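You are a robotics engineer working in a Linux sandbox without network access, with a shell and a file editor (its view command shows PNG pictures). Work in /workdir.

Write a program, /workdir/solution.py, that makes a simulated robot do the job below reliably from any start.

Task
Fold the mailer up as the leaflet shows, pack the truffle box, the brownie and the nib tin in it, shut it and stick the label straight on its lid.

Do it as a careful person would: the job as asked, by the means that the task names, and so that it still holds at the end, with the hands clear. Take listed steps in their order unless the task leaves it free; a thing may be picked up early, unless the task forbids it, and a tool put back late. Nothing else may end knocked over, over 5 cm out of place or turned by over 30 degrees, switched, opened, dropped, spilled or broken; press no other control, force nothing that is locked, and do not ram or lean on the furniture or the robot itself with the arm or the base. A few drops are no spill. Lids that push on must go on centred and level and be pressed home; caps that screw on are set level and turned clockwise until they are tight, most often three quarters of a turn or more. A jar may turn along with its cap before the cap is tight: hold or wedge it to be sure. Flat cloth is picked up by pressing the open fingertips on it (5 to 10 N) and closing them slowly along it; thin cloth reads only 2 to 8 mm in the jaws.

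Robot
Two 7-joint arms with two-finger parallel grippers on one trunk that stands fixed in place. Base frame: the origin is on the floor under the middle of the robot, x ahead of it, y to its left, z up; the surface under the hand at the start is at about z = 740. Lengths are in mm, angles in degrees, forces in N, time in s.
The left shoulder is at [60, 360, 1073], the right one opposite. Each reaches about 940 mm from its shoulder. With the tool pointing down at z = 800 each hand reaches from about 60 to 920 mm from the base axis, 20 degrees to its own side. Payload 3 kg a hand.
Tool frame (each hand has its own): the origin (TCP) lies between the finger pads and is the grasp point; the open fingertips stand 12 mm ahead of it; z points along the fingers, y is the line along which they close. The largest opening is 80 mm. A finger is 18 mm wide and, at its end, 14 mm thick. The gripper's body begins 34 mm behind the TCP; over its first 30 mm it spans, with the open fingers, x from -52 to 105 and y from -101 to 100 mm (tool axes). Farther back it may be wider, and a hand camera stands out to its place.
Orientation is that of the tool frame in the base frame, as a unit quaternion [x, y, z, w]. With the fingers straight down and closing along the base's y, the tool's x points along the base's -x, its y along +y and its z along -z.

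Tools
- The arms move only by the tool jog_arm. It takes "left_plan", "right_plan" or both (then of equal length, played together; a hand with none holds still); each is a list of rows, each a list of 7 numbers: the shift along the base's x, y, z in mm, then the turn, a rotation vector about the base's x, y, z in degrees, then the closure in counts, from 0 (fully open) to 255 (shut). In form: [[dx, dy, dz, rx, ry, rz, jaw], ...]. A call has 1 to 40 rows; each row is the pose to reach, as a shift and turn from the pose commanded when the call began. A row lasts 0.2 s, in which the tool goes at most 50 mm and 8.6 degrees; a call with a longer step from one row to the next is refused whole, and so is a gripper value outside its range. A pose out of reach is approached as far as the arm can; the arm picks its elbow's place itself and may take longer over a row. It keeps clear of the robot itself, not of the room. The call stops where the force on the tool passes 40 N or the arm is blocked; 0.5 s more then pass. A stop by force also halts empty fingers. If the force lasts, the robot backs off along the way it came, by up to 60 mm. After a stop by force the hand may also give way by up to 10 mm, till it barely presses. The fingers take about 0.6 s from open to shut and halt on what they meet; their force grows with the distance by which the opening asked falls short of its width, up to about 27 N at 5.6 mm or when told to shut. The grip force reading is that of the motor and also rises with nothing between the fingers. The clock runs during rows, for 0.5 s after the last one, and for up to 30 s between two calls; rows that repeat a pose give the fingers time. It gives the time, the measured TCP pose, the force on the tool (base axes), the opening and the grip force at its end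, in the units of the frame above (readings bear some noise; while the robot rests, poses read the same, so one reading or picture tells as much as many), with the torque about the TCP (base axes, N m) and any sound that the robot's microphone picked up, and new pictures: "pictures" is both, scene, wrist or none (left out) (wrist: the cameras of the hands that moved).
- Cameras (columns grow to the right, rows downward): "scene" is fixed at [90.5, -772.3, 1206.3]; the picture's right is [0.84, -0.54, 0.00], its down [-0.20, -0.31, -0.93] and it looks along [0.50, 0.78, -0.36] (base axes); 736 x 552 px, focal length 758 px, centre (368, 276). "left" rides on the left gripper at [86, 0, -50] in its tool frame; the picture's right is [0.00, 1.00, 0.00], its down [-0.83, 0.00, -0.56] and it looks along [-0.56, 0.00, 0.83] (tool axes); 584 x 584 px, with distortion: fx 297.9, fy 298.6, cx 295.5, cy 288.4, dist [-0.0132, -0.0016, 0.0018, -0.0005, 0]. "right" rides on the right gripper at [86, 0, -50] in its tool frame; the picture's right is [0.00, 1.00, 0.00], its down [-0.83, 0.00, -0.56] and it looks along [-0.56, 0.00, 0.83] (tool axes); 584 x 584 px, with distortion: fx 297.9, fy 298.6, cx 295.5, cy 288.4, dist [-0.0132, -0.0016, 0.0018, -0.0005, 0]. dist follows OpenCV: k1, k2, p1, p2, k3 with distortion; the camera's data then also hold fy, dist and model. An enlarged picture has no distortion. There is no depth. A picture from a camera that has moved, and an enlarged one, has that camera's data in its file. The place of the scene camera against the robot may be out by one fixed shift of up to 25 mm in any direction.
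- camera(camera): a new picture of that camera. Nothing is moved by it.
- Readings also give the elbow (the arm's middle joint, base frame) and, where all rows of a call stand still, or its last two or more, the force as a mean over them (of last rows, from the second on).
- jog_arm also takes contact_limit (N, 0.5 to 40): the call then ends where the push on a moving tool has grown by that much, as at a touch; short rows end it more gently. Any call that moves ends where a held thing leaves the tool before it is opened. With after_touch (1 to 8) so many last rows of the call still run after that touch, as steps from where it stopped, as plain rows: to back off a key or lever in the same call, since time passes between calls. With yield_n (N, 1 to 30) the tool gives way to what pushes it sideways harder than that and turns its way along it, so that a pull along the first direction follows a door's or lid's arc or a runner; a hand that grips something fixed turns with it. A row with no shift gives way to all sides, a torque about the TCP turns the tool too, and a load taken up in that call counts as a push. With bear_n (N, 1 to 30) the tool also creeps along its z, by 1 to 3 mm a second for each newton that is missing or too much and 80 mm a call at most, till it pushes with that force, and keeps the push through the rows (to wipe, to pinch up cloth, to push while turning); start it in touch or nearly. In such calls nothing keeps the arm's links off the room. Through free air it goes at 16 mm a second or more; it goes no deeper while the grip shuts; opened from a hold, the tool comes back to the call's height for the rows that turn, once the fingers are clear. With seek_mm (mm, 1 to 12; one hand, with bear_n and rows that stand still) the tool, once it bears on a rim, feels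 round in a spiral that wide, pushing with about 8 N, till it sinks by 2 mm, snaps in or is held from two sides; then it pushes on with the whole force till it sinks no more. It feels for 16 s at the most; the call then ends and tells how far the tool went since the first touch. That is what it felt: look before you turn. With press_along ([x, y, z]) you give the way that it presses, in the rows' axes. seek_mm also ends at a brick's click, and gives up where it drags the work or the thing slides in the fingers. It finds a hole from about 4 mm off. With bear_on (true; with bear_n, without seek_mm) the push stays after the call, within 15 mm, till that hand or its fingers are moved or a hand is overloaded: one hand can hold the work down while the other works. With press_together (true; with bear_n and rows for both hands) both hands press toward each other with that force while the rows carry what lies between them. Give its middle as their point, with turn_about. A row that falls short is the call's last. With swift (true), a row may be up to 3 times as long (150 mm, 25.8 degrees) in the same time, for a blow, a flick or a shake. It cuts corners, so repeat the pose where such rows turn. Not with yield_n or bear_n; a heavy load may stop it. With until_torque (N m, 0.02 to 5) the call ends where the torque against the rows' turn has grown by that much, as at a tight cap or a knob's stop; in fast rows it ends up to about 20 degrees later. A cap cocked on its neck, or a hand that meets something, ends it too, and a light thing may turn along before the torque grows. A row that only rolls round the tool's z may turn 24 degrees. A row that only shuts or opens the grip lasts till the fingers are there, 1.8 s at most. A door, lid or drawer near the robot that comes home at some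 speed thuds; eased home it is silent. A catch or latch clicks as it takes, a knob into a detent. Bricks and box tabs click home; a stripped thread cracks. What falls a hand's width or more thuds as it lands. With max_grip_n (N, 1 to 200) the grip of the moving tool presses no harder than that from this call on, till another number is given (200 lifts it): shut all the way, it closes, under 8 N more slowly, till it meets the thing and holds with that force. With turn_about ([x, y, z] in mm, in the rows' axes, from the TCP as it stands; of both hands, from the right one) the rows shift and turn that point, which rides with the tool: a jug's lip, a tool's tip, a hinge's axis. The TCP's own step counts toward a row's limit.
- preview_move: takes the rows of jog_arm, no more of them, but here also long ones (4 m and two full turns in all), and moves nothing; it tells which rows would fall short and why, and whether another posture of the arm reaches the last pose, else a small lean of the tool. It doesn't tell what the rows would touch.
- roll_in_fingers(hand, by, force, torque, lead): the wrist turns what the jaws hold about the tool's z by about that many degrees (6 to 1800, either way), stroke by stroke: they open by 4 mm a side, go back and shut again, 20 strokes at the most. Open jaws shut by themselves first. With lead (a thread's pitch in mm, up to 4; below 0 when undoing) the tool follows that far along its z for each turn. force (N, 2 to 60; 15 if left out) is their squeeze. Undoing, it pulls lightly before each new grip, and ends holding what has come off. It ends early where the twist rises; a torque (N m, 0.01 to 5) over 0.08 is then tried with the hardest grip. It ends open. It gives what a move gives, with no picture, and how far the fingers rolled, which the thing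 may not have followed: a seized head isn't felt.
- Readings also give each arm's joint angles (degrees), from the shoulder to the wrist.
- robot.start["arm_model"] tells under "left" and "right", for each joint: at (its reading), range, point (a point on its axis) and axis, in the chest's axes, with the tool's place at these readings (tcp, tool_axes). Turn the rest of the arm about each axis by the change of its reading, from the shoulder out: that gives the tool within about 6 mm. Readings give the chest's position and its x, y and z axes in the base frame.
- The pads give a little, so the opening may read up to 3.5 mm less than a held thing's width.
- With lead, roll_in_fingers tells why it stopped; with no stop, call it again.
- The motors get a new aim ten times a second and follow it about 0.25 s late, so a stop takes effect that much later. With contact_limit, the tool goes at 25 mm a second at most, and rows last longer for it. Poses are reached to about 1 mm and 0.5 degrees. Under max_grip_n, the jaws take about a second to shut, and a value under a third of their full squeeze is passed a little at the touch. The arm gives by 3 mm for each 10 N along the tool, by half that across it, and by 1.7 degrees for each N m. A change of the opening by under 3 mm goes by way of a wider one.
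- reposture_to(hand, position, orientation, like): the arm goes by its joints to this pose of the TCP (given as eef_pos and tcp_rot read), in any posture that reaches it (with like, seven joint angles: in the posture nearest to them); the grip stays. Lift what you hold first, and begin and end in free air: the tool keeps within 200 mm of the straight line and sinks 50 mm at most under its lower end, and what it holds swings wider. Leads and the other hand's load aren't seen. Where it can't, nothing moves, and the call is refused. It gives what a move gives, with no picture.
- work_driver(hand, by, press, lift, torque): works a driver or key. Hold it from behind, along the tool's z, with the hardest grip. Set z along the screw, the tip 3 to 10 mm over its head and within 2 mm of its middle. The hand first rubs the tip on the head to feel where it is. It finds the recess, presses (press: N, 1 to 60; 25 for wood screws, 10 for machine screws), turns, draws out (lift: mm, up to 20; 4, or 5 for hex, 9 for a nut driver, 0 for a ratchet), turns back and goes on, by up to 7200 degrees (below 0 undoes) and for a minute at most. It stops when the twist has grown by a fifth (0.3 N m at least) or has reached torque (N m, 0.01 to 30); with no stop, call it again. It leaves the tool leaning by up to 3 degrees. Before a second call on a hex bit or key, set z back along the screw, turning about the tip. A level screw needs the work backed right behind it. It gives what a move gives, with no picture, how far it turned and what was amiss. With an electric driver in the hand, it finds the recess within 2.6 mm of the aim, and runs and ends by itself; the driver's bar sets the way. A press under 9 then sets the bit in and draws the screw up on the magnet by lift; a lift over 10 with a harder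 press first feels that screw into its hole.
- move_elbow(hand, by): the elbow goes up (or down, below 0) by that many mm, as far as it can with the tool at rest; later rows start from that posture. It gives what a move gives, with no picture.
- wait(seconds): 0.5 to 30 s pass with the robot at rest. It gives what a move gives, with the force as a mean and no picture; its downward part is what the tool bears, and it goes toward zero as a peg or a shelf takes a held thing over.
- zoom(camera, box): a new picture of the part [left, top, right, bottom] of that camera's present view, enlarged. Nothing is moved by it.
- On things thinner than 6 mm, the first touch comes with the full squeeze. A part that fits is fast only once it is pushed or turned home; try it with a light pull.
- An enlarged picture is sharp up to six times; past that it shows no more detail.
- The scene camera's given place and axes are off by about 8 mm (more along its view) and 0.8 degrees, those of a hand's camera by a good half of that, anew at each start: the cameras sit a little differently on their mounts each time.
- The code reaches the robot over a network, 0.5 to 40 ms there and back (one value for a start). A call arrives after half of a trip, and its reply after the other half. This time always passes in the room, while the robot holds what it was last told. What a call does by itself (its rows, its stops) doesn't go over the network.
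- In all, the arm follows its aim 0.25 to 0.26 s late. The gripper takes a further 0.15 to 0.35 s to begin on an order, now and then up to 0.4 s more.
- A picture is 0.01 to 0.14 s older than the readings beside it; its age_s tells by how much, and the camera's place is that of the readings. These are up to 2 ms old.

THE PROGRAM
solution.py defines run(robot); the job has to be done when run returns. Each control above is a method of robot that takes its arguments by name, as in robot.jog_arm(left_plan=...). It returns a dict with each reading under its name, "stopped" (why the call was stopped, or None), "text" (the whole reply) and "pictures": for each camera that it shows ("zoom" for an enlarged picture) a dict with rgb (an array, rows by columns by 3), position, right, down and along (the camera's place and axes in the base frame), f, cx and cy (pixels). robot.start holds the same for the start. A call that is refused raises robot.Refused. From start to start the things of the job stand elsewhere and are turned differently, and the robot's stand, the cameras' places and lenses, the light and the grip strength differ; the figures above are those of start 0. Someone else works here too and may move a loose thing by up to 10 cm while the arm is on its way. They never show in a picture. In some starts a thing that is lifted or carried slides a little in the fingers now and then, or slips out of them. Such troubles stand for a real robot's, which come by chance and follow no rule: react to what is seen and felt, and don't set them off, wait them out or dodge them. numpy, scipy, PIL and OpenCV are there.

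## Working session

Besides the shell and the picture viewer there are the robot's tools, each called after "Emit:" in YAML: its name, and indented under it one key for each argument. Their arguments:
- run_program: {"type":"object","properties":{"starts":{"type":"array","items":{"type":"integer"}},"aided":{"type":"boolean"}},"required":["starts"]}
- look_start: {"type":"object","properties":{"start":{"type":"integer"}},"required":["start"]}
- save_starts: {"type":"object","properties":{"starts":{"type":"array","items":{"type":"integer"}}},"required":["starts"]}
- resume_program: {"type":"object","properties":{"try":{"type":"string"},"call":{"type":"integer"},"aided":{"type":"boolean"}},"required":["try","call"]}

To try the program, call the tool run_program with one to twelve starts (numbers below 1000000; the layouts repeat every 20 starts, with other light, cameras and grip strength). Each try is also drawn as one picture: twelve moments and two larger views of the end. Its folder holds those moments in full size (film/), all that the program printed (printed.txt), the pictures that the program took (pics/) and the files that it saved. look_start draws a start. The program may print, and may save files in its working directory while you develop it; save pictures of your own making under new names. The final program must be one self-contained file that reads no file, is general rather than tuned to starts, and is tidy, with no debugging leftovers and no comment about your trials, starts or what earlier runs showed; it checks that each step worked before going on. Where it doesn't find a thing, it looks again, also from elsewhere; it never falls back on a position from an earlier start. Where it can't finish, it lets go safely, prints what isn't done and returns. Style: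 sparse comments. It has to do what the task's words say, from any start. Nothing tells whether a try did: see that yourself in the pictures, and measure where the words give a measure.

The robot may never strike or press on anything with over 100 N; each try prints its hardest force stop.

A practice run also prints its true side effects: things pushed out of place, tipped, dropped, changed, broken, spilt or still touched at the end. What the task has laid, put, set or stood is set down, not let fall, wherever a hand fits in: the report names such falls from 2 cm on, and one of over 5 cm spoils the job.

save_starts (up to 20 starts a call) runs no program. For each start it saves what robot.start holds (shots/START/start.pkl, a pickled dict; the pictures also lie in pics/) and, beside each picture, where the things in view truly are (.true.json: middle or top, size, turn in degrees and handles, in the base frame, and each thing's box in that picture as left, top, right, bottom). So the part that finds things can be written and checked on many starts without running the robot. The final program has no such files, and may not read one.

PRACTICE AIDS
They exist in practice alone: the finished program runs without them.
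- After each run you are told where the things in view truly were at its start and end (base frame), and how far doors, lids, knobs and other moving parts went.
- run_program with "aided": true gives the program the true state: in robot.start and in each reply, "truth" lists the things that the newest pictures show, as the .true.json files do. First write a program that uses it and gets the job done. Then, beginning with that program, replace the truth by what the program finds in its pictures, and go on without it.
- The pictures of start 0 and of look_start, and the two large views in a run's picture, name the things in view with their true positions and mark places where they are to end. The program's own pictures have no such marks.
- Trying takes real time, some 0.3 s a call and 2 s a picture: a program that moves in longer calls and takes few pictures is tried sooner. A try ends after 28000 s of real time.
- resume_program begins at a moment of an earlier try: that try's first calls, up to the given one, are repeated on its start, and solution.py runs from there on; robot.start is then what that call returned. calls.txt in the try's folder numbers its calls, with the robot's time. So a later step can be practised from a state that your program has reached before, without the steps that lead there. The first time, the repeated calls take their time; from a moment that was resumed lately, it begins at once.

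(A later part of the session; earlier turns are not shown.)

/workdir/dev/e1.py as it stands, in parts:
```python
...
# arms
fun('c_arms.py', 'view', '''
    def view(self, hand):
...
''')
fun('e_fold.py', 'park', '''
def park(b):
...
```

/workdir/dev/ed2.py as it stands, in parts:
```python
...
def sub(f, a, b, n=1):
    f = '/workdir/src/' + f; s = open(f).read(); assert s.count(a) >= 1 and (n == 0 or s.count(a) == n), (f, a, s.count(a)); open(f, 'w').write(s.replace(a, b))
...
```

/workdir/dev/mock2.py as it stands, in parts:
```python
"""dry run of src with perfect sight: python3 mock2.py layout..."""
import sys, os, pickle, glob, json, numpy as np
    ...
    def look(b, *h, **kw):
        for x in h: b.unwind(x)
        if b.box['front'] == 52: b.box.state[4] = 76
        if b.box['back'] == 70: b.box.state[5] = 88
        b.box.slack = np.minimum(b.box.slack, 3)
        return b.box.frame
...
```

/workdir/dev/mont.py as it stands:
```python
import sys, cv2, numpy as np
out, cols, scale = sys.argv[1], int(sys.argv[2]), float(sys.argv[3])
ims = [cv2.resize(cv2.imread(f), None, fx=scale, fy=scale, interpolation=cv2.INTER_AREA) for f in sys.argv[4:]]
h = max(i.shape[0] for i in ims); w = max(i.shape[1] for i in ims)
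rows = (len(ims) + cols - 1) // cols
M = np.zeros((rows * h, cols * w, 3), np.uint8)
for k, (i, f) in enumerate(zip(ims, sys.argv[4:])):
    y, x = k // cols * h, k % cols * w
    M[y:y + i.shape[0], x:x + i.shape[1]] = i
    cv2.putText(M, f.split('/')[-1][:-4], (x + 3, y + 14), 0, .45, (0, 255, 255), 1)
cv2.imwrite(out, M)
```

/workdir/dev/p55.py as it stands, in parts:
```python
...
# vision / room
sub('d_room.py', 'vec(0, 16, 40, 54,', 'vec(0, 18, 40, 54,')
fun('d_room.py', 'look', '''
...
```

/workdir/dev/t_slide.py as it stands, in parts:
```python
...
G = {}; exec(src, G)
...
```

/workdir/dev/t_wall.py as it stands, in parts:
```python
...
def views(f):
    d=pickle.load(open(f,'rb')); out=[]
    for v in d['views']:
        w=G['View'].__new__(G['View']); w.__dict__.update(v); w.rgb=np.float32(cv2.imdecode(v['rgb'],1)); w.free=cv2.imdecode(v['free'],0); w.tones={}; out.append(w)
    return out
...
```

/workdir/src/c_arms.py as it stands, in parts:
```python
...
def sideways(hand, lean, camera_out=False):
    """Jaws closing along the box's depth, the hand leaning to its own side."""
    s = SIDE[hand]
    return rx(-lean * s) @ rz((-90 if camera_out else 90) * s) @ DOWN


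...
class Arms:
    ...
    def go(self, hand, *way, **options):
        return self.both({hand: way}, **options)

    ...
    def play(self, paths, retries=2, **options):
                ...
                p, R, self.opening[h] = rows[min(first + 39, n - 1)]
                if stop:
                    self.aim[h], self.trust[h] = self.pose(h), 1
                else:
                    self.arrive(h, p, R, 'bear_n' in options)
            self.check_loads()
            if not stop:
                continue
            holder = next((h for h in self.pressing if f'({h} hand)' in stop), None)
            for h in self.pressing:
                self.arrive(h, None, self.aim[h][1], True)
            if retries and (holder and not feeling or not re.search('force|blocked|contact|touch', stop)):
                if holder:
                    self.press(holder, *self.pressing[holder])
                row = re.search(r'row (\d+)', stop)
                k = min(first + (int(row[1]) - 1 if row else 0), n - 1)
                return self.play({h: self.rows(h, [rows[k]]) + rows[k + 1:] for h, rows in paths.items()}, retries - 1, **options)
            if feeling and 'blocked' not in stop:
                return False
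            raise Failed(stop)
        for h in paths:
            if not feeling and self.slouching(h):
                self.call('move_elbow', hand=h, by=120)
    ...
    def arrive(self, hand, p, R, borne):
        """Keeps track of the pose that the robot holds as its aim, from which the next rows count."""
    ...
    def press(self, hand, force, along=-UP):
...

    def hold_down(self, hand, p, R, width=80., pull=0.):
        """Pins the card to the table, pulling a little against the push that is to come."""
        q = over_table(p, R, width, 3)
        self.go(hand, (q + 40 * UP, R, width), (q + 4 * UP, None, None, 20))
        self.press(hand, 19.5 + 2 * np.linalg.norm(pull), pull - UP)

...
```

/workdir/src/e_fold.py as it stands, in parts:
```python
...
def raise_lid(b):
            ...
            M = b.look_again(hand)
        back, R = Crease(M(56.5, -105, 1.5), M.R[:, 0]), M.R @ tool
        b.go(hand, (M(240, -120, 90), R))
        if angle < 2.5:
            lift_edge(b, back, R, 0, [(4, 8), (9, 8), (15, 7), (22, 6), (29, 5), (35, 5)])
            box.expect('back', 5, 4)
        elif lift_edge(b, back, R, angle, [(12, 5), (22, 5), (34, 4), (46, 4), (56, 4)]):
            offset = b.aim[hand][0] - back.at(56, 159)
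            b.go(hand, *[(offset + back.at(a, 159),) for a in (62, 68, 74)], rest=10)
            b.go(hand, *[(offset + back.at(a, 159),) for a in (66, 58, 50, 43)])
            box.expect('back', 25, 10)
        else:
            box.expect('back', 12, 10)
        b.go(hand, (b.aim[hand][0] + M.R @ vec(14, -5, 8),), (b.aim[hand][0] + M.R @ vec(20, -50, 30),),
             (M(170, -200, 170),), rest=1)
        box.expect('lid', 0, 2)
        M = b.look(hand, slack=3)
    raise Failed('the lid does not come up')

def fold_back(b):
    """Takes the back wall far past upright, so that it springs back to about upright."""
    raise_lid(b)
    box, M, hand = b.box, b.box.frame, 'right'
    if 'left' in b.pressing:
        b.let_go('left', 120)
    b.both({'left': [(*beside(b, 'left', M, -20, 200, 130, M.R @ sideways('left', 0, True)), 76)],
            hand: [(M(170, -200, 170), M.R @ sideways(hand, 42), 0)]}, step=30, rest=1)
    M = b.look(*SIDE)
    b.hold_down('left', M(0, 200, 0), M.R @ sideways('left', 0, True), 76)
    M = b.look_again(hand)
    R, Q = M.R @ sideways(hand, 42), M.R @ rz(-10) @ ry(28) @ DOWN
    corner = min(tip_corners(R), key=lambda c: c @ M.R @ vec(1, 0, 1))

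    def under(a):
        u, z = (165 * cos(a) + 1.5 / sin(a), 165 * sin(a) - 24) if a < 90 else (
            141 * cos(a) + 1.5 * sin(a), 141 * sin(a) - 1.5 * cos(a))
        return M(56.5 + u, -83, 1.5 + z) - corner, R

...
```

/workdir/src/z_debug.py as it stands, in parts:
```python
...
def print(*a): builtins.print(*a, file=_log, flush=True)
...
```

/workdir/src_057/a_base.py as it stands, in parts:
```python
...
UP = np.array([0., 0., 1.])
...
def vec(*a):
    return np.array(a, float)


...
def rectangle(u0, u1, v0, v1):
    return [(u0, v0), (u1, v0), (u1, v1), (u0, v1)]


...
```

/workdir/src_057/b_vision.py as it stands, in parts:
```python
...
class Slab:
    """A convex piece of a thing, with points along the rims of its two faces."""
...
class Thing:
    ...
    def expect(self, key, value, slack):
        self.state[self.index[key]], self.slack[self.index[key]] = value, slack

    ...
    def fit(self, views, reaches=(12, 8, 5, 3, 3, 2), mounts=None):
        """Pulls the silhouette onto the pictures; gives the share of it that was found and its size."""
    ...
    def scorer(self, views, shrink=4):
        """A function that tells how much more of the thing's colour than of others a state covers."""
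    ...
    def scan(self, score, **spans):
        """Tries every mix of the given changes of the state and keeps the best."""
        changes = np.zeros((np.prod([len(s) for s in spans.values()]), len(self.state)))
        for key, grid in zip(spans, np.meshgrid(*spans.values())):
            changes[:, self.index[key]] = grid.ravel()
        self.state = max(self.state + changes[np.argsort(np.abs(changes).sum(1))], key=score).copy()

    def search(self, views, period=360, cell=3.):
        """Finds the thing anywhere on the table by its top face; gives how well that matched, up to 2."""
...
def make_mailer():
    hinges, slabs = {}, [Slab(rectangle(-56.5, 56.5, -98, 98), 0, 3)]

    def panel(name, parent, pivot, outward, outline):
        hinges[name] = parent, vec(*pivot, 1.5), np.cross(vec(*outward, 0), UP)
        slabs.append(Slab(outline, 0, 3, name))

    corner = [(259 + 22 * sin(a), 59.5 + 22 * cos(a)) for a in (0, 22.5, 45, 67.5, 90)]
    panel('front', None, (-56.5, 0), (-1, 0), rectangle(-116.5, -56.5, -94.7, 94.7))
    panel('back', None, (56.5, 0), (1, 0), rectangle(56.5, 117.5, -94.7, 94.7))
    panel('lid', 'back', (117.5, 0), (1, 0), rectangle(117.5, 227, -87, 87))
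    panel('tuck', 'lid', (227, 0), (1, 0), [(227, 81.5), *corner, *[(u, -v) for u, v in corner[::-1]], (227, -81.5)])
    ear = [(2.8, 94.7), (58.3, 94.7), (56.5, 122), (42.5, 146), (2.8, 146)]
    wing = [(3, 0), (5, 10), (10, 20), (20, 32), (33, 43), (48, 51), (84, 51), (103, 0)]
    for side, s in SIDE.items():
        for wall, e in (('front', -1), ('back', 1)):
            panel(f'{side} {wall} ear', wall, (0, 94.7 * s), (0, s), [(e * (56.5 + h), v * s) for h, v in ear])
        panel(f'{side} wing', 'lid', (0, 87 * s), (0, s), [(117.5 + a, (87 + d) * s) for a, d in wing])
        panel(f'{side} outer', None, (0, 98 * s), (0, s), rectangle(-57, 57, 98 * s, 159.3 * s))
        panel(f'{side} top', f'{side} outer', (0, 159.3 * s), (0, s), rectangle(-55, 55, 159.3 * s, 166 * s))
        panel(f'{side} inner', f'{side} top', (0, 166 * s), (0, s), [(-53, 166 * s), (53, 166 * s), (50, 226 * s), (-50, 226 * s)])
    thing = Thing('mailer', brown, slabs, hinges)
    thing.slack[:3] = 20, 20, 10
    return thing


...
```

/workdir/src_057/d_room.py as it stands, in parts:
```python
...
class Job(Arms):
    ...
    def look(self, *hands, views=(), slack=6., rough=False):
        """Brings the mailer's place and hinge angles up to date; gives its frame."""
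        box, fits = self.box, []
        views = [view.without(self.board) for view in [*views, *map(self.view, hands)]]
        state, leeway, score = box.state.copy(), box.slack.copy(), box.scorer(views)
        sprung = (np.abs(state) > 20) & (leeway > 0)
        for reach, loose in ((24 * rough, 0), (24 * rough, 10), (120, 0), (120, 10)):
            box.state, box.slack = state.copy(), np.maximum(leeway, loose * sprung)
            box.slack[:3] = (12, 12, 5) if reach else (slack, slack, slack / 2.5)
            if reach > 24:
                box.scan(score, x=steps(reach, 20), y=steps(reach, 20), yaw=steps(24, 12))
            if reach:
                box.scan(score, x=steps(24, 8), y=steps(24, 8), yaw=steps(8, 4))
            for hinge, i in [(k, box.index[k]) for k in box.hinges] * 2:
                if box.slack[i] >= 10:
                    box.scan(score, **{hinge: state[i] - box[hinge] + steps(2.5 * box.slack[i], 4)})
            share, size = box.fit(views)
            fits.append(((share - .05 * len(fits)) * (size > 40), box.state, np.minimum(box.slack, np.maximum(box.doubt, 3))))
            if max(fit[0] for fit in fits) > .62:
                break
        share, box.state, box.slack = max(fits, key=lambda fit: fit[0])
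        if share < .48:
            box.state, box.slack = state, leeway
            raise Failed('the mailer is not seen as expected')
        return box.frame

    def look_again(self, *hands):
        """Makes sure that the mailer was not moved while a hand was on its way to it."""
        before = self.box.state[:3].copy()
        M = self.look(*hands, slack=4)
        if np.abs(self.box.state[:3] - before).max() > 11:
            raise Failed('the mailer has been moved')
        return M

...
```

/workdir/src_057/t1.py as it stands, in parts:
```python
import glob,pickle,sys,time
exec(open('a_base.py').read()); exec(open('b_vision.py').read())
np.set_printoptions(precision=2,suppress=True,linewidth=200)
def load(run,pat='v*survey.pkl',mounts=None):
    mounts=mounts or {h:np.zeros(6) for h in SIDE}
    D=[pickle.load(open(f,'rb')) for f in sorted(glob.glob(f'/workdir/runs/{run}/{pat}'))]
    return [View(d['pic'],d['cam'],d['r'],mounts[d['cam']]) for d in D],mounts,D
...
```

```bash
cd /workdir/dev; cat > e2.py <<'E'
from ed2 import *
sub('c_arms.py', '''            holder = next((h for h in self.pressing if f'({h} hand)' in stop), None)
            for h in self.pressing:
                self.arrive(h, None, self.aim[h][1], True)
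            if retries and (holder and not feeling or not re.search('force|blocked|contact|touch', stop)):
                if holder:
                    self.press(holder, *self.pressing[holder])
''', '''            holder = any(f'({h} hand)' in stop for h in self.pressing)
            for h in self.pressing:
                self.arrive(h, None, self.aim[h][1], True)
            if retries and (holder and not feeling or not re.search('force|blocked|contact|touch', stop)):
                for h, push in list(self.pressing.items()):
                    self.press(h, *push)
''')
sub('c_arms.py', '''    def hold_down(self, hand, p, R, width=80., pull=0.):''', '''    def hold_down(self, hand, p, R, width=80., pull=0., approach=40 * UP):''')
sub('c_arms.py', "self.go(hand, (q + 40 * UP, R, width), (q + 4 * UP, None, None, 20))", "self.go(hand, (q + approach, R, width), (q + 4 * UP, None, None, 20))")
sub('e_fold.py', "M.R @ sideways('left', 0, True), 76)\n    M = b.look_again(hand)", "M.R @ sideways('left', 0, True), 76, approach=M.R @ vec(box['rock'], 0, 65))\n    M = b.look_again(hand)")
sub('e_fold.py', "for a in (62, 68, 74)], rest=10)", "for a in (62, 68, 74, 79, 84)], rest=10)")
sub('e_fold.py', "for a in (66, 58, 50, 43)])\n            box.expect('back', 25, 10)", "for a in (76, 68, 60, 54, 48)])\n            box.expect('back', 33, 10)")
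sub('b_vision.py', "    hinges, slabs = {}, [Slab(rectangle(-56.5, 56.5, -98, 98), 0, 3)]\n", '''    """The blank; it rocks back on to its lid where that outweighs the rest."""
    hinges, slabs = {'rock': (None, vec(56.5, 0, 0), vec(0, 1, 0))}, [Slab(rectangle(-56.5, 56.5, -98, 98), 0, 3, 'rock')]
''')
sub('b_vision.py', "panel('front', None,", "panel('front', 'rock',")
sub('b_vision.py', "panel('back', None,", "panel('back', 'rock',")
sub('b_vision.py', "panel(f'{side} outer', None,", "panel(f'{side} outer', 'rock',")
sub('d_room.py', "        state, leeway, score = box.state.copy(), box.slack.copy(), box.scorer(views)\n", """        score = box.scorer(views)
        box.expect('rock', 0, 0)
        if 8 < box['back'] < 45 and not self.pressing:
            box.scan(score, rock=vec(0, box['back']))
        state, leeway = box.state.copy(), box.slack.copy()
""")
s = open('mock2.py').read().replace("b.box.state[4] = 76", "b.box.state[5] = 76").replace("b.box.state[5] = 88", "b.box.state[6] = 88"); open('mock2.py', 'w').write(s)
E
python3 e2.py; cat > t_rock.py <<'E'
from t_wall import *
import re
for r,fs in (('059_start222',(107,108,114,122,123,126,127,135,136)),('056_start165',()),('059_start223',()),('059_start226',()),('059_start228',())):
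    r='/workdir/runs/'+r
    for f in sorted(glob.glob(r+'/f*_mai.pkl')):
        d=pickle.load(open(f,'rb')); T=d['truth']
        if 'mailer back wall' not in T or not 8<T['mailer back wall']['now']<45: continue
        V=views(f); box=G['make_mailer'](); M=T['mailer']
        box.state[:3]=d['after'][:3] if M['tilt']<3 else (427,-19,-2) if '222' in r else (414,-51,7)
        box.expect('front',75,3); box.expect('back',T['mailer back wall']['now'],3); box.slack[:3]=6,6,2
        sc=box.scorer(V); a=sc(box.state); box.expect('rock',box['back'],0); c=sc(box.state)
        if c<a: box.expect('rock',0,0)
        print(f[14:],len(V),'tilt',M['tilt'],round(a),round(c),np.round(box.fit(V)[0],2),box.state[:7])
E
python3 t_rock.py
```

```text
059_start222/f105_mai.pkl 1 tilt 0 4648 3834 0.88 [426. -20.  -2.   0.   0.  75.  28.]
059_start222/f109_mai.pkl 2 tilt 29 6057 8043 0.85 [427. -19.  -2.  -0.  28.  73.  29.]
059_start222/f114_mai.pkl 1 tilt 14 6256 6098 0.45 [428. -21.  -1.  -0.   0.  75.  16.]
059_start222/f123_mai.pkl 2 tilt 28 2932 4029 0.92 [429. -19.  -2.   0.  28.  75.  28.]
059_start222/f126_mai.pkl 2 tilt 28 5620 10734 0.71 [431. -19.  -2.   0.  28.  75.  28.]
059_start222/f136_mai.pkl 2 tilt 28 2967 4066 0.92 [429. -19.  -2.   0.  28.  75.  28.]
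059_start222/f139_mai.pkl 2 tilt 28 5374 10482 0.74 [431. -19.  -2.   0.  28.  76.  27.]
059_start222/f148_mai.pkl 2 tilt 28 2918 4003 0.92 [429. -19.  -2.   0.  28.  75.  28.]
059_start222/f151_mai.pkl 2 tilt 28 5511 10758 0.74 [431. -19.  -2.   0.  28.  75.  28.]
059_start222/f162_mai.pkl 2 tilt 28 2920 4034 0.92 [429. -19.  -2.   0.  28.  75.  28.]
059_start222/f165_mai.pkl 2 tilt 28 5495 10749 0.72 [431. -19.  -2.   0.  28.  76.  27.]
059_start222/f175_mai.pkl 2 tilt 28 2906 3979 0.93 [430. -19.  -2.   0.  28.  75.  28.]
059_start222/f178_mai.pkl 2 tilt 28 5833 10810 0.76 [431. -19.  -2.   0.  28.  77.  27.]
059_start222/f189_mai.pkl 2 tilt 28 2900 3998 0.94 [429. -19.  -2.   0.  28.  75.  28.]
056_start165/f113_mai.pkl 1 tilt 0 3847 3048 0.85 [416. -55.   7.  -0.  -0.  75.  30.]
056_start165/f117_mai.pkl 2 tilt 29 6530 8586 0.85 [414. -55.   7.  -0.  28.  75.  28.]
056_start165/f122_mai.pkl 1 tilt 13 4956 5093 0.29 [418. -51.   6.   0.  28.  75.  33.]
059_start223/f086_mai.pkl 1 tilt 0 2853 2062 0.87 [450. -16.  -2.   0.   0.  75.  29.]
059_start223/f090_mai.pkl 2 tilt 0 6457 4715 0.82 [451. -15.  -2.  -0.  -0.  74.  29.]
059_start223/f095_mai.pkl 1 tilt 0 4012 3067 0.88 [451. -15.  -2.  -0.  -0.  75.  29.]
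059_start226/f112_mai.pkl 1 tilt 0 3812 2997 0.85 [425.  68.   0.  -0.   0.  75.  30.]
059_start226/f116_mai.pkl 2 tilt 0 9061 7035 0.8 [424.  68.   1.  -0.  -0.  73.  29.]
059_start226/f121_mai.pkl 1 tilt 0 5414 4325 0.87 [424.  68.   1.  -0.   0.  75.  29.]
059_start228/f089_mai.pkl 1 tilt 0 4260 3441 0.84 [486.   7.   1.  -0.   0.  75.  29.]
059_start228/f093_mai.pkl 2 tilt 0 9167 7008 0.78 [484.   7.   2.  -0.  -0.  74.  29.]
059_start228/f098_mai.pkl 1 tilt 0 6020 4875 0.87 [485.   7.   2.  -0.  -0.  75.  29.]
```

```bash
cd /workdir; ./mk
```

```text
(no output)
```

Emit:
run_program:
  starts: [231,235,237,238]
  aided: true

```text
start 231: the program ran to its end; ended at 648 s after 375 calls; force stops 1, the hardest at 40 N; side effects: none; picture: runs/060_start231/film.png
truly, at the start (base frame, mm): mailer middle [609.0, -48.0, 741.0], turned -117.0 degrees; truffle box middle [825.0, 270.0, 770.0], turned 126.0 degrees; mailer inside top [613.0, -50.0, 743.0], turned -117.0 degrees; brownie middle [774.0, 338.0, 761.0], turned 129.0 degrees; nib tin middle [726.0, 404.0, 763.0], turned -144.0 degrees; label middle [765.0, -347.0, 815.0], turned -101.0 degrees; mailer right wall top middle [536.0, -194.0, 741.0], turned to 0.0 degrees (shut 90.0, open 0.0); mailer right inner wall middle [521.0, -223.0, 741.0], turned to 0.0 degrees (shut 90.0, open 0.0); mailer right outer wall middle [551.0, -163.0, 741.0], turned to -0.0 degrees (shut 90.0, open 0.0); mailer right back ear middle [632.0, -193.0, 741.0], turned to 0.0 degrees (shut 90.0, open 0.0); mailer right front ear middle [479.0, -117.0, 741.0], turned to -0.0 degrees (shut 90.0, open 0.0); mailer right lid wing middle [715.0, -223.0, 741.0], turned to 0.0 degrees (shut 90.0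, open 0.0); mailer back wall middle [687.0, -87.0, 741.0], turned to -0.0 degrees (shut 90.0, open 0.0); mailer left front ear middle [586.0, 98.0, 741.0], turned to -0.0 degrees (shut 90.0, open 0.0); mailer front wall middle [532.0, -9.0, 741.0], turned to 0.0 degrees (shut 90.0, open 0.0); mailer lid middle [763.0, -125.0, 741.0], turned to -0.0 degrees (shut 90.0, open 0.0)
truly, at the end (base frame, mm): mailer middle [548.0, -1.0, 741.0], turned -90.0 degrees; label middle [548.0, -22.0, 802.0], turned -90.0 degrees; mailer right wall top middle [548.0, -97.0, 803.0], turned to 90.1 degrees (shut 90.0, open 0.0); mailer left wall top middle [548.0, 94.0, 803.0], turned to 87.6 degrees (shut 90.0, open 0.0); mailer right outer wall middle [548.0, -100.0, 772.0], turned to 89.5 degrees (shut 90.0, open 0.0); mailer right front ear middle [515.0, -96.0, 771.0], turned to 89.5 degrees (shut 90.0, open 0.0); mailer right inner wall middle [548.0, -93.0, 773.0], turned to 89.2 degrees (shut 90.0, open 0.0); mailer right lid wing middle [548.0, -87.0, 778.0], turned to 94.1 degrees (shut 90.0, open 0.0); mailer left outer wall middle [548.0, 97.0, 772.0], turned to 89.5 degrees (shut 90.0, open 0.0); mailer left front ear middle [516.0, 94.0, 771.0], turned to 89.5 degrees (shut 90.0, open 0.0); mailer left inner wall middle [548.0, 90.0, 773.0], turned to 91.7 degrees (shut 90.0, open 0.0); mailer left lid wing middle [549.0, 83.0, 778.0], turned to 97.9 degrees (shut 90.0, open 0.0); mailer lid middle [548.0, -1.0, 800.0], turned to 91.3 degrees (shut 90.0, open 0.0); mailer front wall middle [491.0, -1.0, 772.0], turned to 88.5 degrees (shut 90.0, open 0.0); mailer tuck flap middle [494.0, -1.0, 771.0], turned to 88.2 degrees (shut 90.0, open 0.0); label feeder middle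 [807.0, -355.0, 777.0], turned -101.0 degrees
truly, parts that move: mailer right wall top turns from 90 (shut) to 0 (open) degrees: 0 at the start, 0 to 97.6 on the way, 90.1 at the end; mailer right inner wall turns from 90 (shut) to 0 (open) degrees: 0 at the start, 0 to 109.3 on the way, 89.2 at the end; mailer right outer wall turns from 90 (shut) to 0 (open) degrees: -0 at the start, -0 to 90.5 on the way, 89.5 at the end; mailer right back ear turns from 90 (shut) to 0 (open) degrees: 0 at the start, -38.7 to 172 on the way, 89.5 at the end; mailer right front ear turns from 90 (shut) to 0 (open) degrees: -0 at the start, -5.6 to 172 on the way, 89.5 at the end; mailer right lid wing turns from 90 (shut) to 0 (open) degrees: 0 at the start, -5.1 to 172 on the way, 94.1 at the end; mailer back wall turns from 90 (shut) to 0 (open) degrees: -0 at the start, -0 to 151.1 on the way, 91.1 at the end; mailer left front ear turns from 90 (shut) to 0 (open) degrees: -0 at the start, -5.6 to 172 on the way, 89.5 at the end

start 235: the program ran to its end; ended at 636 s after 371 calls; force stops 0; side effects: none; picture: runs/060_start235/film.png
truly, at the start (base frame, mm): mailer middle [459.0, 24.0, 741.0], turned -83.0 degrees; truffle box middle [510.0, 375.0, 770.0], turned -30.0 degrees; mailer inside top [463.0, 25.0, 743.0], turned -83.0 degrees; brownie middle [584.0, 333.0, 761.0], turned -27.0 degrees; nib tin middle [656.0, 293.0, 763.0], turned 60.0 degrees; label middle [556.0, -289.0, 815.0], turned -116.0 degrees; mailer right inner wall middle [484.0, -170.0, 741.0], turned to 0.0 degrees (shut 90.0, open 0.0); mailer right wall top middle [479.0, -137.0, 741.0], turned to 0.0 degrees (shut 90.0, open 0.0); mailer right back ear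 middle [559.0, -84.0, 741.0], turned to 0.0 degrees (shut 90.0, open 0.0); mailer right outer wall middle [475.0, -104.0, 741.0], turned to -0.0 degrees (shut 90.0, open 0.0); label feeder middle [595.0, -308.0, 777.0], turned -116.0 degrees; mailer right lid wing middle [644.0, -62.0, 741.0], turned to 0.0 degrees (shut 90.0, open 0.0); mailer right front ear middle [389.0, -105.0, 741.0], turned to -0.0 degrees (shut 90.0, open 0.0); small beech board middle [584.0, 333.0, 746.0], turned 60.0 degrees; mailer back wall middle [545.0, 35.0, 741.0], turned to -0.0 degrees (shut 90.0, open 0.0); mailer lid middle [630.0, 46.0, 741.0], turned to -0.0 degrees (shut 90.0, open 0.0)
truly, at the end (base frame, mm): label middle [450.0, 102.0, 802.0], turned -91.0 degrees; mailer left wall top middle [453.0, 219.0, 803.0], turned to 89.3 degrees (shut 90.0, open 0.0); mailer right wall top middle [448.0, 28.0, 803.0], turned to 90.1 degrees (shut 90.0, open 0.0); mailer right outer wall middle [447.0, 25.0, 772.0], turned to 89.5 degrees (shut 90.0, open 0.0); mailer left outer wall middle [453.0, 222.0, 772.0], turned to 89.5 degrees (shut 90.0, open 0.0); mailer right inner wall middle [448.0, 32.0, 773.0], turned to 89.2 degrees (shut 90.0, open 0.0); mailer right front ear middle [415.0, 29.0, 771.0], turned to 89.5 degrees (shut 90.0, open 0.0); mailer left front ear middle [421.0, 220.0, 771.0], turned to 89.5 degrees (shut 90.0, open 0.0); mailer right lid wing middle [449.0, 38.0, 778.0], turned to 93.8 degrees (shut 90.0, open 0.0); mailer left lid wing middle [454.0, 209.0, 778.0], turned to 94.8 degrees (shut 90.0, open 0.0); mailer left inner wall middle [453.0, 215.0, 773.0], turned to 90.1 degrees (shut 90.0, open 0.0); label feeder middle [595.0, -308.0, 777.0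], turned -116.0 degrees; small beech board middle [584.0, 333.0, 746.0], turned 60.0 degrees; mailer lid middle [451.0, 123.0, 800.0], turned to 91.8 degrees (shut 90.0, open 0.0); mailer front wall middle [393.0, 125.0, 772.0], turned to 88.7 degrees (shut 90.0, open 0.0); mailer tuck flap middle [397.0, 125.0, 771.0], turned to 87.7 degrees (shut 90.0, open 0.0)
truly, parts that move: mailer right inner wall turns from 90 (shut) to 0 (open) degrees: 0 at the start, 0 to 102.5 on the way, 89.2 at the end; mailer right wall top turns from 90 (shut) to 0 (open) degrees: 0 at the start, 0 to 97.5 on the way, 90.1 at the end; mailer right back ear turns from 90 (shut) to 0 (open) degrees: 0 at the start, -31.2 to 172 on the way, 89.5 at the end; mailer right outer wall turns from 90 (shut) to 0 (open) degrees: -0 at the start, -0 to 90.5 on the way, 89.5 at the end; mailer right lid wing turns from 90 (shut) to 0 (open) degrees: 0 at the start, -4.1 to 172 on the way, 93.8 at the end; mailer right front ear turns from 90 (shut) to 0 (open) degrees: -0 at the start, -3.7 to 172 on the way, 89.5 at the end; mailer back wall turns from 90 (shut) to 0 (open) degrees: -0 at the start, -0 to 149.1 on the way, 90.7 at the end; mailer lid turns from 90 (shut) to 0 (open) degrees: -0 at the start, -3.5 to 91.8 on the way, 91.8 at the end

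start 237: the program ran to its end; ended at 780 s after 452 calls; force stops 1, the hardest at 40 N; side effects: none; picture: runs/060_start237/film.png
truly, at the start (base frame, mm): mailer middle [441.0, 19.0, 741.0], turned -70.0 degrees; truffle box middle [678.0, 409.0, 770.0], turned -166.0 degrees; mailer inside top [445.0, 20.0, 743.0], turned -70.0 degrees; brownie middle [596.0, 388.0, 761.0], turned -163.0 degrees; nib tin middle [516.0, 368.0, 763.0], turned -76.0 degrees; label middle [562.0, -321.0, 815.0], turned -119.0 degrees; mailer right back ear middle [563.0, -64.0, 741.0], turned to 0.0 degrees (shut 90.0, open 0.0); mailer right outer wall middle [486.0, -102.0, 741.0], turned to -0.0 degrees (shut 90.0, open 0.0); small beech board middle [596.0, 388.0, 746.0], turned -76.0 degrees; mailer back wall middle [523.0, 49.0, 741.0], turned to -0.0 degrees (shut 90.0, open 0.0); mailer right wall top middle [497.0, -134.0, 741.0], turned to 0.0 degrees (shut 90.0, open 0.0); mailer right lid wing middle [641.0, -24.0, 741.0], turned to 0.0 degrees (shut 90.0, open 0.0); mailer right inner wall middle [509.0, -165.0, 741.0], turned to 0.0 degrees (shut 90.0, open 0.0); mailer lid middle [603.0, 78.0, 741.0], turned to -0.0 degrees (shut 90.0, open 0.0); mailer right front ear middle [402.0, -123.0, 741.0], turned to -0.0 degrees (shut 90.0, open 0.0); mailer left lid wing middle [566.0, 181.0, 741.0], turned to 0.0 degrees (shut 90.0, open 0.0)
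truly, at the end (base frame, mm): mailer middle [461.0, 54.0, 741.0], turned -86.0 degrees; label middle [466.0, 54.0, 802.0], turned -97.0 degrees; mailer right wall top middle [468.0, -41.0, 803.0], turned to 89.2 degrees (shut 90.0, open 0.0); mailer left wall top middle [453.0, 148.0, 802.0], turned to 90.6 degrees (shut 90.0, open 0.0); label feeder middle [600.0, -342.0, 777.0], turned -119.0 degrees; mailer right outer wall middle [468.0, -45.0, 772.0], turned to 89.5 degrees (shut 90.0, open 0.0); mailer right inner wall middle [467.0, -38.0, 773.0], turned to 90.1 degrees (shut 90.0, open 0.0); mailer right front ear middle [436.0, -44.0, 771.0], turned to 89.5 degrees (shut 90.0, open 0.0); mailer right lid wing middle [468.0, -32.0, 778.0], turned to 93.8 degrees (shut 90.0, open 0.0); mailer left outer wall middle [453.0, 152.0, 772.0], turned to 89.5 degrees (shut 90.0, open 0.0); mailer left front ear middle [421.0, 146.0, 771.0], turned to 89.5 degrees (shut 90.0, open 0.0); mailer left lid wing middle [455.0, 139.0, 778.0], turned to 94.3 degrees (shut 90.0, open 0.0); mailer left inner wall middle [454.0, 145.0, 772.0], turned to 88.8 degrees (shut 90.0, open 0.0); mailer lid middle [461.0, 54.0, 800.0], turned to 91.3 degrees (shut 90.0, open 0.0); small beech board middle [596.0, 388.0, 746.0], turned -76.0 degrees; mailer front wall middle [403.0, 49.0, 772.0], turned to 88.4 degrees (shut 90.0, open 0.0)
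truly, parts that move: mailer right back ear turns from 90 (shut) to 0 (open) degrees: 0 at the start, -29.4 to 172 on the way, 89.5 at the end; mailer right outer wall turns from 90 (shut) to 0 (open) degrees: -0 at the start, -0 to 90.5 on the way, 89.5 at the end; mailer back wall turns from 90 (shut) to 0 (open) degrees: -0 at the start, -0 to 148.7 on the way, 91.1 at the end; mailer right wall top turns from 90 (shut) to 0 (open) degrees: 0 at the start, 0 to 97.5 on the way, 89.2 at the end; mailer right lid wing turns from 90 (shut) to 0 (open) degrees: 0 at the start, -7.4 to 172 on the way, 93.8 at the end; mailer right inner wall turns from 90 (shut) to 0 (open) degrees: 0 at the start, 0 to 110 on the way, 90.1 at the end; mailer lid turns from 90 (shut) to 0 (open) degrees: -0 at the start, -5.8 to 91.3 on the way, 91.3 at the end; mailer right front ear turns from 90 (shut) to 0 (open) degrees: -0 at the start, -4 to 172 on the way, 89.5 at the end

start 238: the program ran to its end; ended at 643 s after 370 calls; force stops 0; side effects: none; picture: runs/060_start238/film.png
truly, at the start (base frame, mm): mailer middle [458.0, 42.0, 741.0], turned -80.0 degrees; truffle box middle [732.0, 464.0, 770.0], turned -151.0 degrees; mailer inside top [462.0, 42.0, 743.0], turned -80.0 degrees; brownie middle [658.0, 422.0, 761.0], turned -148.0 degrees; nib tin middle [586.0, 382.0, 763.0], turned -61.0 degrees; label middle [666.0, -279.0, 815.0], turned -103.0 degrees; small beech board middle [658.0, 422.0, 746.0], turned -61.0 degrees; mailer left inner wall middle [423.0, 235.0, 741.0], turned to 0.0 degrees (shut 90.0, open 0.0); mailer right lid wing middle [647.0, -36.0, 741.0], turned to 0.0 degrees (shut 90.0, open 0.0); mailer left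 back ear middle [521.0, 175.0, 741.0], turned to 0.0 degrees (shut 90.0, open 0.0); mailer left wall top middle [429.0, 202.0, 741.0], turned to 0.0 degrees (shut 90.0, open 0.0); mailer left lid wing middle [609.0, 180.0, 741.0], turned to 0.0 degrees (shut 90.0, open 0.0); mailer right back ear middle [563.0, -61.0, 741.0], turned to 0.0 degrees (shut 90.0, open 0.0); label feeder middle [708.0, -289.0, 777.0], turned -103.0 degrees; mailer left outer wall middle [435.0, 169.0, 741.0], turned to -0.0 degrees (shut 90.0, open 0.0); mailer lid middle [627.0, 72.0, 741.0], turned to -0.0 degrees (shut 90.0, open 0.0)
truly, at the end (base frame, mm): mailer middle [461.0, 61.0, 741.0], turned -91.0 degrees; label middle [458.0, 40.0, 802.0], turned -92.0 degrees; mailer left wall top middle [463.0, 156.0, 803.0], turned to 89.8 degrees (shut 90.0, open 0.0); mailer right wall top middle [459.0, -34.0, 803.0], turned to 89.5 degrees (shut 90.0, open 0.0); mailer right outer wall middle [459.0, -38.0, 772.0], turned to 89.5 degrees (shut 90.0, open 0.0); mailer left outer wall middle [463.0, 159.0, 772.0], turned to 89.5 degrees (shut 90.0, open 0.0); mailer right front ear middle [427.0, -34.0, 771.0], turned to 89.5 degrees (shut 90.0, open 0.0); mailer right inner wall middle [459.0, -30.0, 773.0], turned to 89.8 degrees (shut 90.0, open 0.0); mailer left front ear middle [430.0, 157.0, 771.0], turned to 89.5 degrees (shut 90.0, open 0.0); mailer right lid wing middle [460.0, -25.0, 778.0], turned to 93.4 degrees (shut 90.0, open 0.0); mailer left lid wing middle [463.0, 146.0, 778.0], turned to 93.7 degrees (shut 90.0, open 0.0); mailer left inner wall middle [463.0, 152.0, 773.0], turned to 89.5 degrees (shut 90.0, open 0.0); mailer lid middle [461.0, 61.0, 800.0],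 turned to 91.2 degrees (shut 90.0, open 0.0); label feeder middle [708.0, -288.0, 777.0], turned -104.0 degrees; mailer front wall middle [404.0, 62.0, 772.0], turned to 88.5 degrees (shut 90.0, open 0.0); mailer tuck flap middle [407.0, 62.0, 771.0], turned to 88.3 degrees (shut 90.0, open 0.0)
truly, parts that move: mailer left inner wall turns from 90 (shut) to 0 (open) degrees: 0 at the start, 0 to 110.6 on the way, 89.5 at the end; mailer right lid wing turns from 90 (shut) to 0 (open) degrees: 0 at the start, -5.4 to 172 on the way, 93.4 at the end; mailer left back ear turns from 90 (shut) to 0 (open) degrees: 0 at the start, -29.5 to 172 on the way, 89.5 at the end; mailer left wall top turns from 90 (shut) to 0 (open) degrees: 0 at the start, -0.4 to 89.9 on the way, 89.8 at the end; mailer left lid wing turns from 90 (shut) to 0 (open) degrees: 0 at the start, 0 to 172 on the way, 93.7 at the end; mailer right back ear turns from 90 (shut) to 0 (open) degrees: 0 at the start, -29.5 to 172 on the way, 89.5 at the end; mailer left outer wall turns from 90 (shut) to 0 (open) degrees: -0 at the start, -0 to 90.6 on the way, 89.5 at the end; mailer lid turns from 90 (shut) to 0 (open) degrees: -0 at the start, -3.6 to 91.2 on the way, 91.2 at the end
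```

```bash
cd /workdir; ./S 060 170 12; for d in runs/060*; do grep -E 'fit mailer (fold_back\+8|raise_lid\+29)' $d/log.txt | tail -2 | cut -c1-110; done
```

```text
## runs/060_start231
44] fold_front+21 l !!STOP row 2 (left hand): F40
TROUBLE fold the front wall: row 2 (left hand): F40
 !!SHORT left [645. 61. 842.] [-17. 1. -23.] [-0. -0. 0.] [ 18. 81. 14. 26. 5. 118. 25.] ['left hand out of reach, approached as far as the arm can: row 7 (row 7: the arm
Could not back the left hand out: the left hand fell short
 !!SHORT right [394. 67. 903.] [ 5. -0. -12.] [ 0. -0. -0.] [ 93. 17. -40. 136. -40. 20. 93.] ['right hand out of reach, approached as far as the arm can: row 8 (row 8: t
52] park+8 lF=[-1 -2 1] r !!STOP row 4 (left hand): the arm was blocked (arm near the other arm)
Could not look at the mailer: row 4 (left hand): the arm was blocked (arm near the other arm)
END t=648 bro[ 2 5 12]0 tru[ 1 55 21]0 nib[ 0 -44 14]-54 lab[ 0 -21 62]0 Lid=91 Tuc=88 lInn=92 rInn=89
## runs/060_start235
END t=636 bro[ 1 6 12]0 tru[ 0 55 21]0 nib[ 1 -44 14]-29 lab[ 1 -21 62]1 Lid=92 Tuc=88 lInn=90 rInn=89
## runs/060_start237
234] pick_up+17 l w=23.4 box[676 410 770 -75 0] !!STOP row 4 (left hand): the held thing left the tool
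TROUBLE pack the truffle box: the truffle box slipped out of the fingers
277] set_down+3 l w=24.9 r tin[457 153 751 5 0] !!STOP row 16 (left hand): the held thing left the tool
TROUBLE pack the nib tin: the nib tin slipped out of the fingers
TROUBLE pack the nib tin: the nib tin is not where it was
425] stick_label+22 r maile[454 56 741 7 0] brown[457 64 752 6 0] box[450 110 761 7 0] tin[460 13 754 11 0] label[459 56 802 -5 2] !!STOP row 6 (right hand): F40
TROUBLE stick the label on: row 6 (right hand): F40
The label sits askew.
END t=780 bro[ 3 8 12]0 tru[ 2 54 21]0 nib[ 1 -44 14]5 lab[ 5 0 62]-11 Lid=91 Tuc=88 lInn=89 rInn=90
## runs/060_start238
END t=643 bro[ 2 4 12]0 tru[ 2 53 21]-1 nib[ 1 -44 14]29 lab[ -3 -21 62]-1 Lid=91 Tuc=88 lInn=90 rInn=90
 fit mailer raise_lid+29 0.85/102 [555. 60. -2.] err[-1.8 -3.1 0.2] Bac=35/35
 fit mailer fold_back+8 0.86/333 [556. 62. -2.] err[-1. -1.1 -0.1]
 fit mailer raise_lid+29 0.87/108 [487. 10. 5.] err[1.9 -1.3 -0.4] Bac=36/35
 fit mailer fold_back+8 0.87/343 [486. 11. 5.] err[1.6 -1.2 -0.3]
 fit mailer raise_lid+29 0.84/104 [407. 66. 0.] err[3. -0.5 0. ] Bac=36/35
 fit mailer fold_back+8 0.85/318 [406. 67. 0.] err[1.5 -0.6 0.1]
 fit mailer raise_lid+29 0.81/108 [469. 10. 5.] err[3.6 -2.3 -0. ] !!ERR Bac=37/35
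 fit mailer fold_back+8 0.69/333 [465. 10. 5.] err[0.3 -2.7 0.1]
```

```bash
cd /workdir; sed -n '/=== stick the label/,/=== press/p' runs/060_start237/log.txt | cut -c1-230 | head -50; echo; sed -n '/=== stick the label/,/=== press/p' runs/060_start238/log.txt | cut -c1-200 | tail -22; echo; ./L 060_start231 'fold the front' 'fold the back' 200 | head -40
```

```text
=== stick the label on call 406 t=698
[407] peel_label+4 r
 fit label peel_label+6 1.00/54 [565. -321. -29.] err[2.8 -0.2 0.2]
[409] peel_label+15 r
   elbow right [ 30  18 -38] [ 10  15 -18 148 110  50 -67] [ 222 -357 1354] tcp [ 0.4 -0.1  0.2] 1.3s 
[410] peel_label+15 move_elbow
[411] peel_label+16 r
[412] peel_label+17 rF=[-4 2 21] label[564 -322 821 -31 1]
[413] peel_label+19 r label[496 -284 819 -27 41]
[414] peel_label+20 r label[480 -276 875 -27 40]
[415] stick_label+5 l
 fit mailer stick_label+6 0.93/332 [461. 82. -0.] err[0.4 -2.5 -0.4]
[417] aim_label+4 r label[464 119 838 1 41]
 fit mailer aim_label+5 0.79/274 [461. 83. -0.] err[0.4 -2.3 -0.4]
 fit label aim_label+8 0.69/39 [466. 122. -1.] err[1.9 2.9 -1.8] z26.7 tilt-38/41
[420] stick_label+14 l rF=[-1 1 6] maile[455 63 741 5 0] brown[458 70 752 4 0] box[453 116 761 5 0] tin[460 20 754 9 0] label[463 67 835 4 41]
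[421] stick_label+15 l rF=[-2 2 28] maile[455 63 744 5 2] brown[458 70 755 4 2] box[453 115 765 5 2] label[463 65 830 2 42]
[422] stick_label+16 lF=[-3 1 7] box[453 116 762 5 0] label[462 64 829 2 54]
[423] stick_label+19 lF=[-3 2 8] rF=[-1 6 31] maile[455 63 741 5 0] brown[458 70 752 4 0] label[463 63 822 -5 28]
[424] stick_label+21 lF=[-2 0 8]
[425] stick_label+22 r maile[454 56 741 7 0] brown[457 64 752 6 0] box[450 110 761 7 0] tin[460 13 754 11 0] label[459 56 802 -5 2] !!STOP stopped in row 6 (right hand): the force on the tool passed its limit at 40 N (the readings
Trouble while trying to stick the label on: stopped in row 6 (right hand): the force on the tool passed its limit at 40 N (the readings are from after the stop); the commanded pose is now the measured one
[426] clear_hands+8 l maile[460 54 741 4 0] brown[463 62 752 4 0] box[458 108 761 4 0] tin[465 10 754 9 0] label[466 54 802 -7 2]
[427] clear_hands+9 l
[428] clear_hands+11 l
[429] clear_hands+8 r
[430] clear_hands+9 r
[431] clear_hands+11 r
[432] park+8 l r
 fit mailer clear_hands+14 0.94/662 [461. 54. 4.] err[1.4 -0. 0.5] Lid=86/91
=== stick the label on call 434 t=758
=== press the label down call 434 t=758

   elbow right [ 32  23 -26] [ 32  23 -26 112  13  47  12] [ 243 -288 1334] tcp [-0.1  0.1  0. ] 0.9s 
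[333] peel_label+4 move_elbow
 fit label peel_label+6 1.00/54 [668. -280. -13.] err[2.2 -0.7 -0.3]
[335] peel_label+15 r
[336] peel_label+16 r
[337] peel_label+17 rF=[-3 1 20] label[667 -279 822 -14 0]
[338] peel_label+19 r label[589 -260 819 -7 41]
[339] peel_label+20 r label[569 -255 875 -7 43]
[340] stick_label+5 l
 fit mailer stick_label+6 0.84/328 [459. 59. -1.] err[-2.2 -1.8 0.3]
[342] aim_label+4 r label[457 99 840 6 41]
 fit mailer aim_label+5 0.76/276 [459. 59. -1.] err[-2.5 -2.1 0.1]
 fit label aim_label+8 0.71/38 [457. 101. 4.] err[-0.8 1.5 -2. ] z26.3 tilt-38/41
[345] stick_label+14 l r label[462 45 834 2 41]
[346] stick_label+15 l r label[462 46 824 0 31]
[347] stick_label+16 l label[461 45 823 0 42]
[348] stick_label+19 lF=[-2 0 5] r label[459 41 816 -2 17]
[349] stick_label+21 lF=[-2 1 8]
[350] stick_label+22 r label[458 40 805 -2 8]
[351] stick_label+23 r label[458 40 804 -2 4]
[352] stick_label+24 l
=== press the label down call 352 t=620

=== fold the front wall call 24 t=46
 fold_front+7 0.68/249 [554. 65. -1.] err[-1.9 0.6 0.7]
30] fold_front+10 lF=[-1 1 6]
31] fold_front+10 lF=[1 1 10]
32] fold_front+10 lF=[5 1 22]
 fold_front+11 0.61/131 [554. 64. -1.] err[-2.2 0.2 0.9]
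 fold_front+11 0.61/131 [554. 64. -1.] err[-2.2 0.2 0.9]
 fold_front+11 0.61/131 [552. 64. -2.] err[-3.6 -0.5 0.4] !!ERR
 fold_front+11 0.61/131 [552. 64. -2.] err[-3.6 -0.5 0.4] !!ERR
35] lift_front+15 (l[5 1 21]) rF=[-5 -2 1]
36] lift_front+15 (l[5 2 21]) rF=[-8 -1 3]
37] lift_front+21 (l[5 1 20]) rF=[-8 1 0] Fro=4
38] lift_front+21 (l[6 1 20]) rF=[-8 -2 -2] Fro=15
39] lift_front+21 (l[7 0 21]) rF=[-7 0 -1] Fro=28
40] lift_front+21 (l[6 2 23]) rF=[-4 0 -2] Fro=42
41] lift_front+21 (l[4 2 21]) rF=[-2 1 -2] Fro=55
42] push_front+4 (l[4 1 20]) rF=[-6 0 2] Fro=138 lfEar=-6 rfEar=-6
43] push_front+5 (l[5 0 21]) r Fro=75 lfEar=-1 rfEar=-1
44] fold_front+21 l !!STOP row 2 (left hand): F40 [586. 62. 758.] [16. 67. 13. 60. 6. 97. 23.]
TROUBLE fold the front wall: row 2 (left hand): F40 stop); the commanded pose is now the measured one
 !!SHORT left [645. 61. 842.] [-17. 1. -23.] [-0. -0. 0.] [ 18. 81. 14. 26. 5. 118. 25.] ['left hand out of reach, approached as far as the arm can: row 7 (row 7: the arm is stretched; short by 11.0 m
Could not back the left hand out: the left hand fell short
 !!SHORT right [394. 67. 903.] [ 5. -0. -12.] [ 0. -0. -0.] [ 93. 17. -40. 136. -40. 20. 93.] ['right hand out of reach, approached as far as the arm can: row 8 (row 8: the arm would meet the other ar
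 elbow right [ 93 16 -40] [ 93 16 -40 135 -39 19 93] [ 104 -207 1355] tcp [ 0. 0. -0.1] 0.8s 
51] clear_hands+11 move_elbow
52] park+8 lF=[-1 -2 1] r !!STOP row 4 (left hand): the arm was blocked (arm near the other arm); the commanded pose is now the meas [628. 59. 889.] [9. 75. 40. 34. -15. 120. 33.] [399. 67. 960.] [94.
Could not look at the mailer: row 4 (left hand): the arm was blocked (arm near the other arm); the commanded pose is now the measured one
=== fold the front wall call 52 t=92
 elbow left [-22 45 44] [-2 37 17 92 -3 81 15] [ 315 346 1276] tcp [ 0.2 -0.3 0.5] 1.3s 
54] fold_front+3 move_elbow
 elbow left [10 59 20] [ 21 57 2 63 15 104 20] [ 347 245 1174] tcp [1.9 2.2 0.4] 1.2s 
56] fold_front+6 move_elbow
 elbow right [ 77 26 -25] [ 63 24 -12 126 9 29 45] [ 169 -184 1330] tcp [ 0.4 -1.1 0.5] 1.1s 
57] fold_front+6 move_elbow
 fold_front+7 0.90/230 [555. 65. -1.] err[-1.6 1. -0.1] Fro=75/75
=== fold the back wall call 60 t=102
```

```bash
cd /workdir; ls runs/060_start237/film runs/060_start237/o4[12]*; grep -E '^(41[5-9]|42[0-5])' runs/060_start237/calls.txt | cut -c1-260; python3 dev/mont.py /tmp/m.jpg 3 .9 runs/060_start237/o418* runs/060_start237/o419* runs/060_start238/o344*
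```

```text
runs/060_start237/o416_l_mai.jpg
runs/060_start237/o418_l_mai.jpg
runs/060_start237/o419_l_lab.jpg

runs/060_start237/film:
00_0s.png
01_39s.png
02_76s.png
03_99s.png
04_143s.png
05_183s.png
06_253s.png
07_315s.png
08_441s.png
09_552s.png
10_716s.png
11_780s.png
415 723.7 s jog_arm
416 723.7 s camera
417 727.5 s jog_arm
418 727.5 s camera
419 727.7 s camera
420 729.5 s jog_arm
421 733.0 s jog_arm
422 734.5 s jog_arm
423 736.3 s jog_arm
424 737.8 s jog_arm
425 739.5 s jog_arm
```

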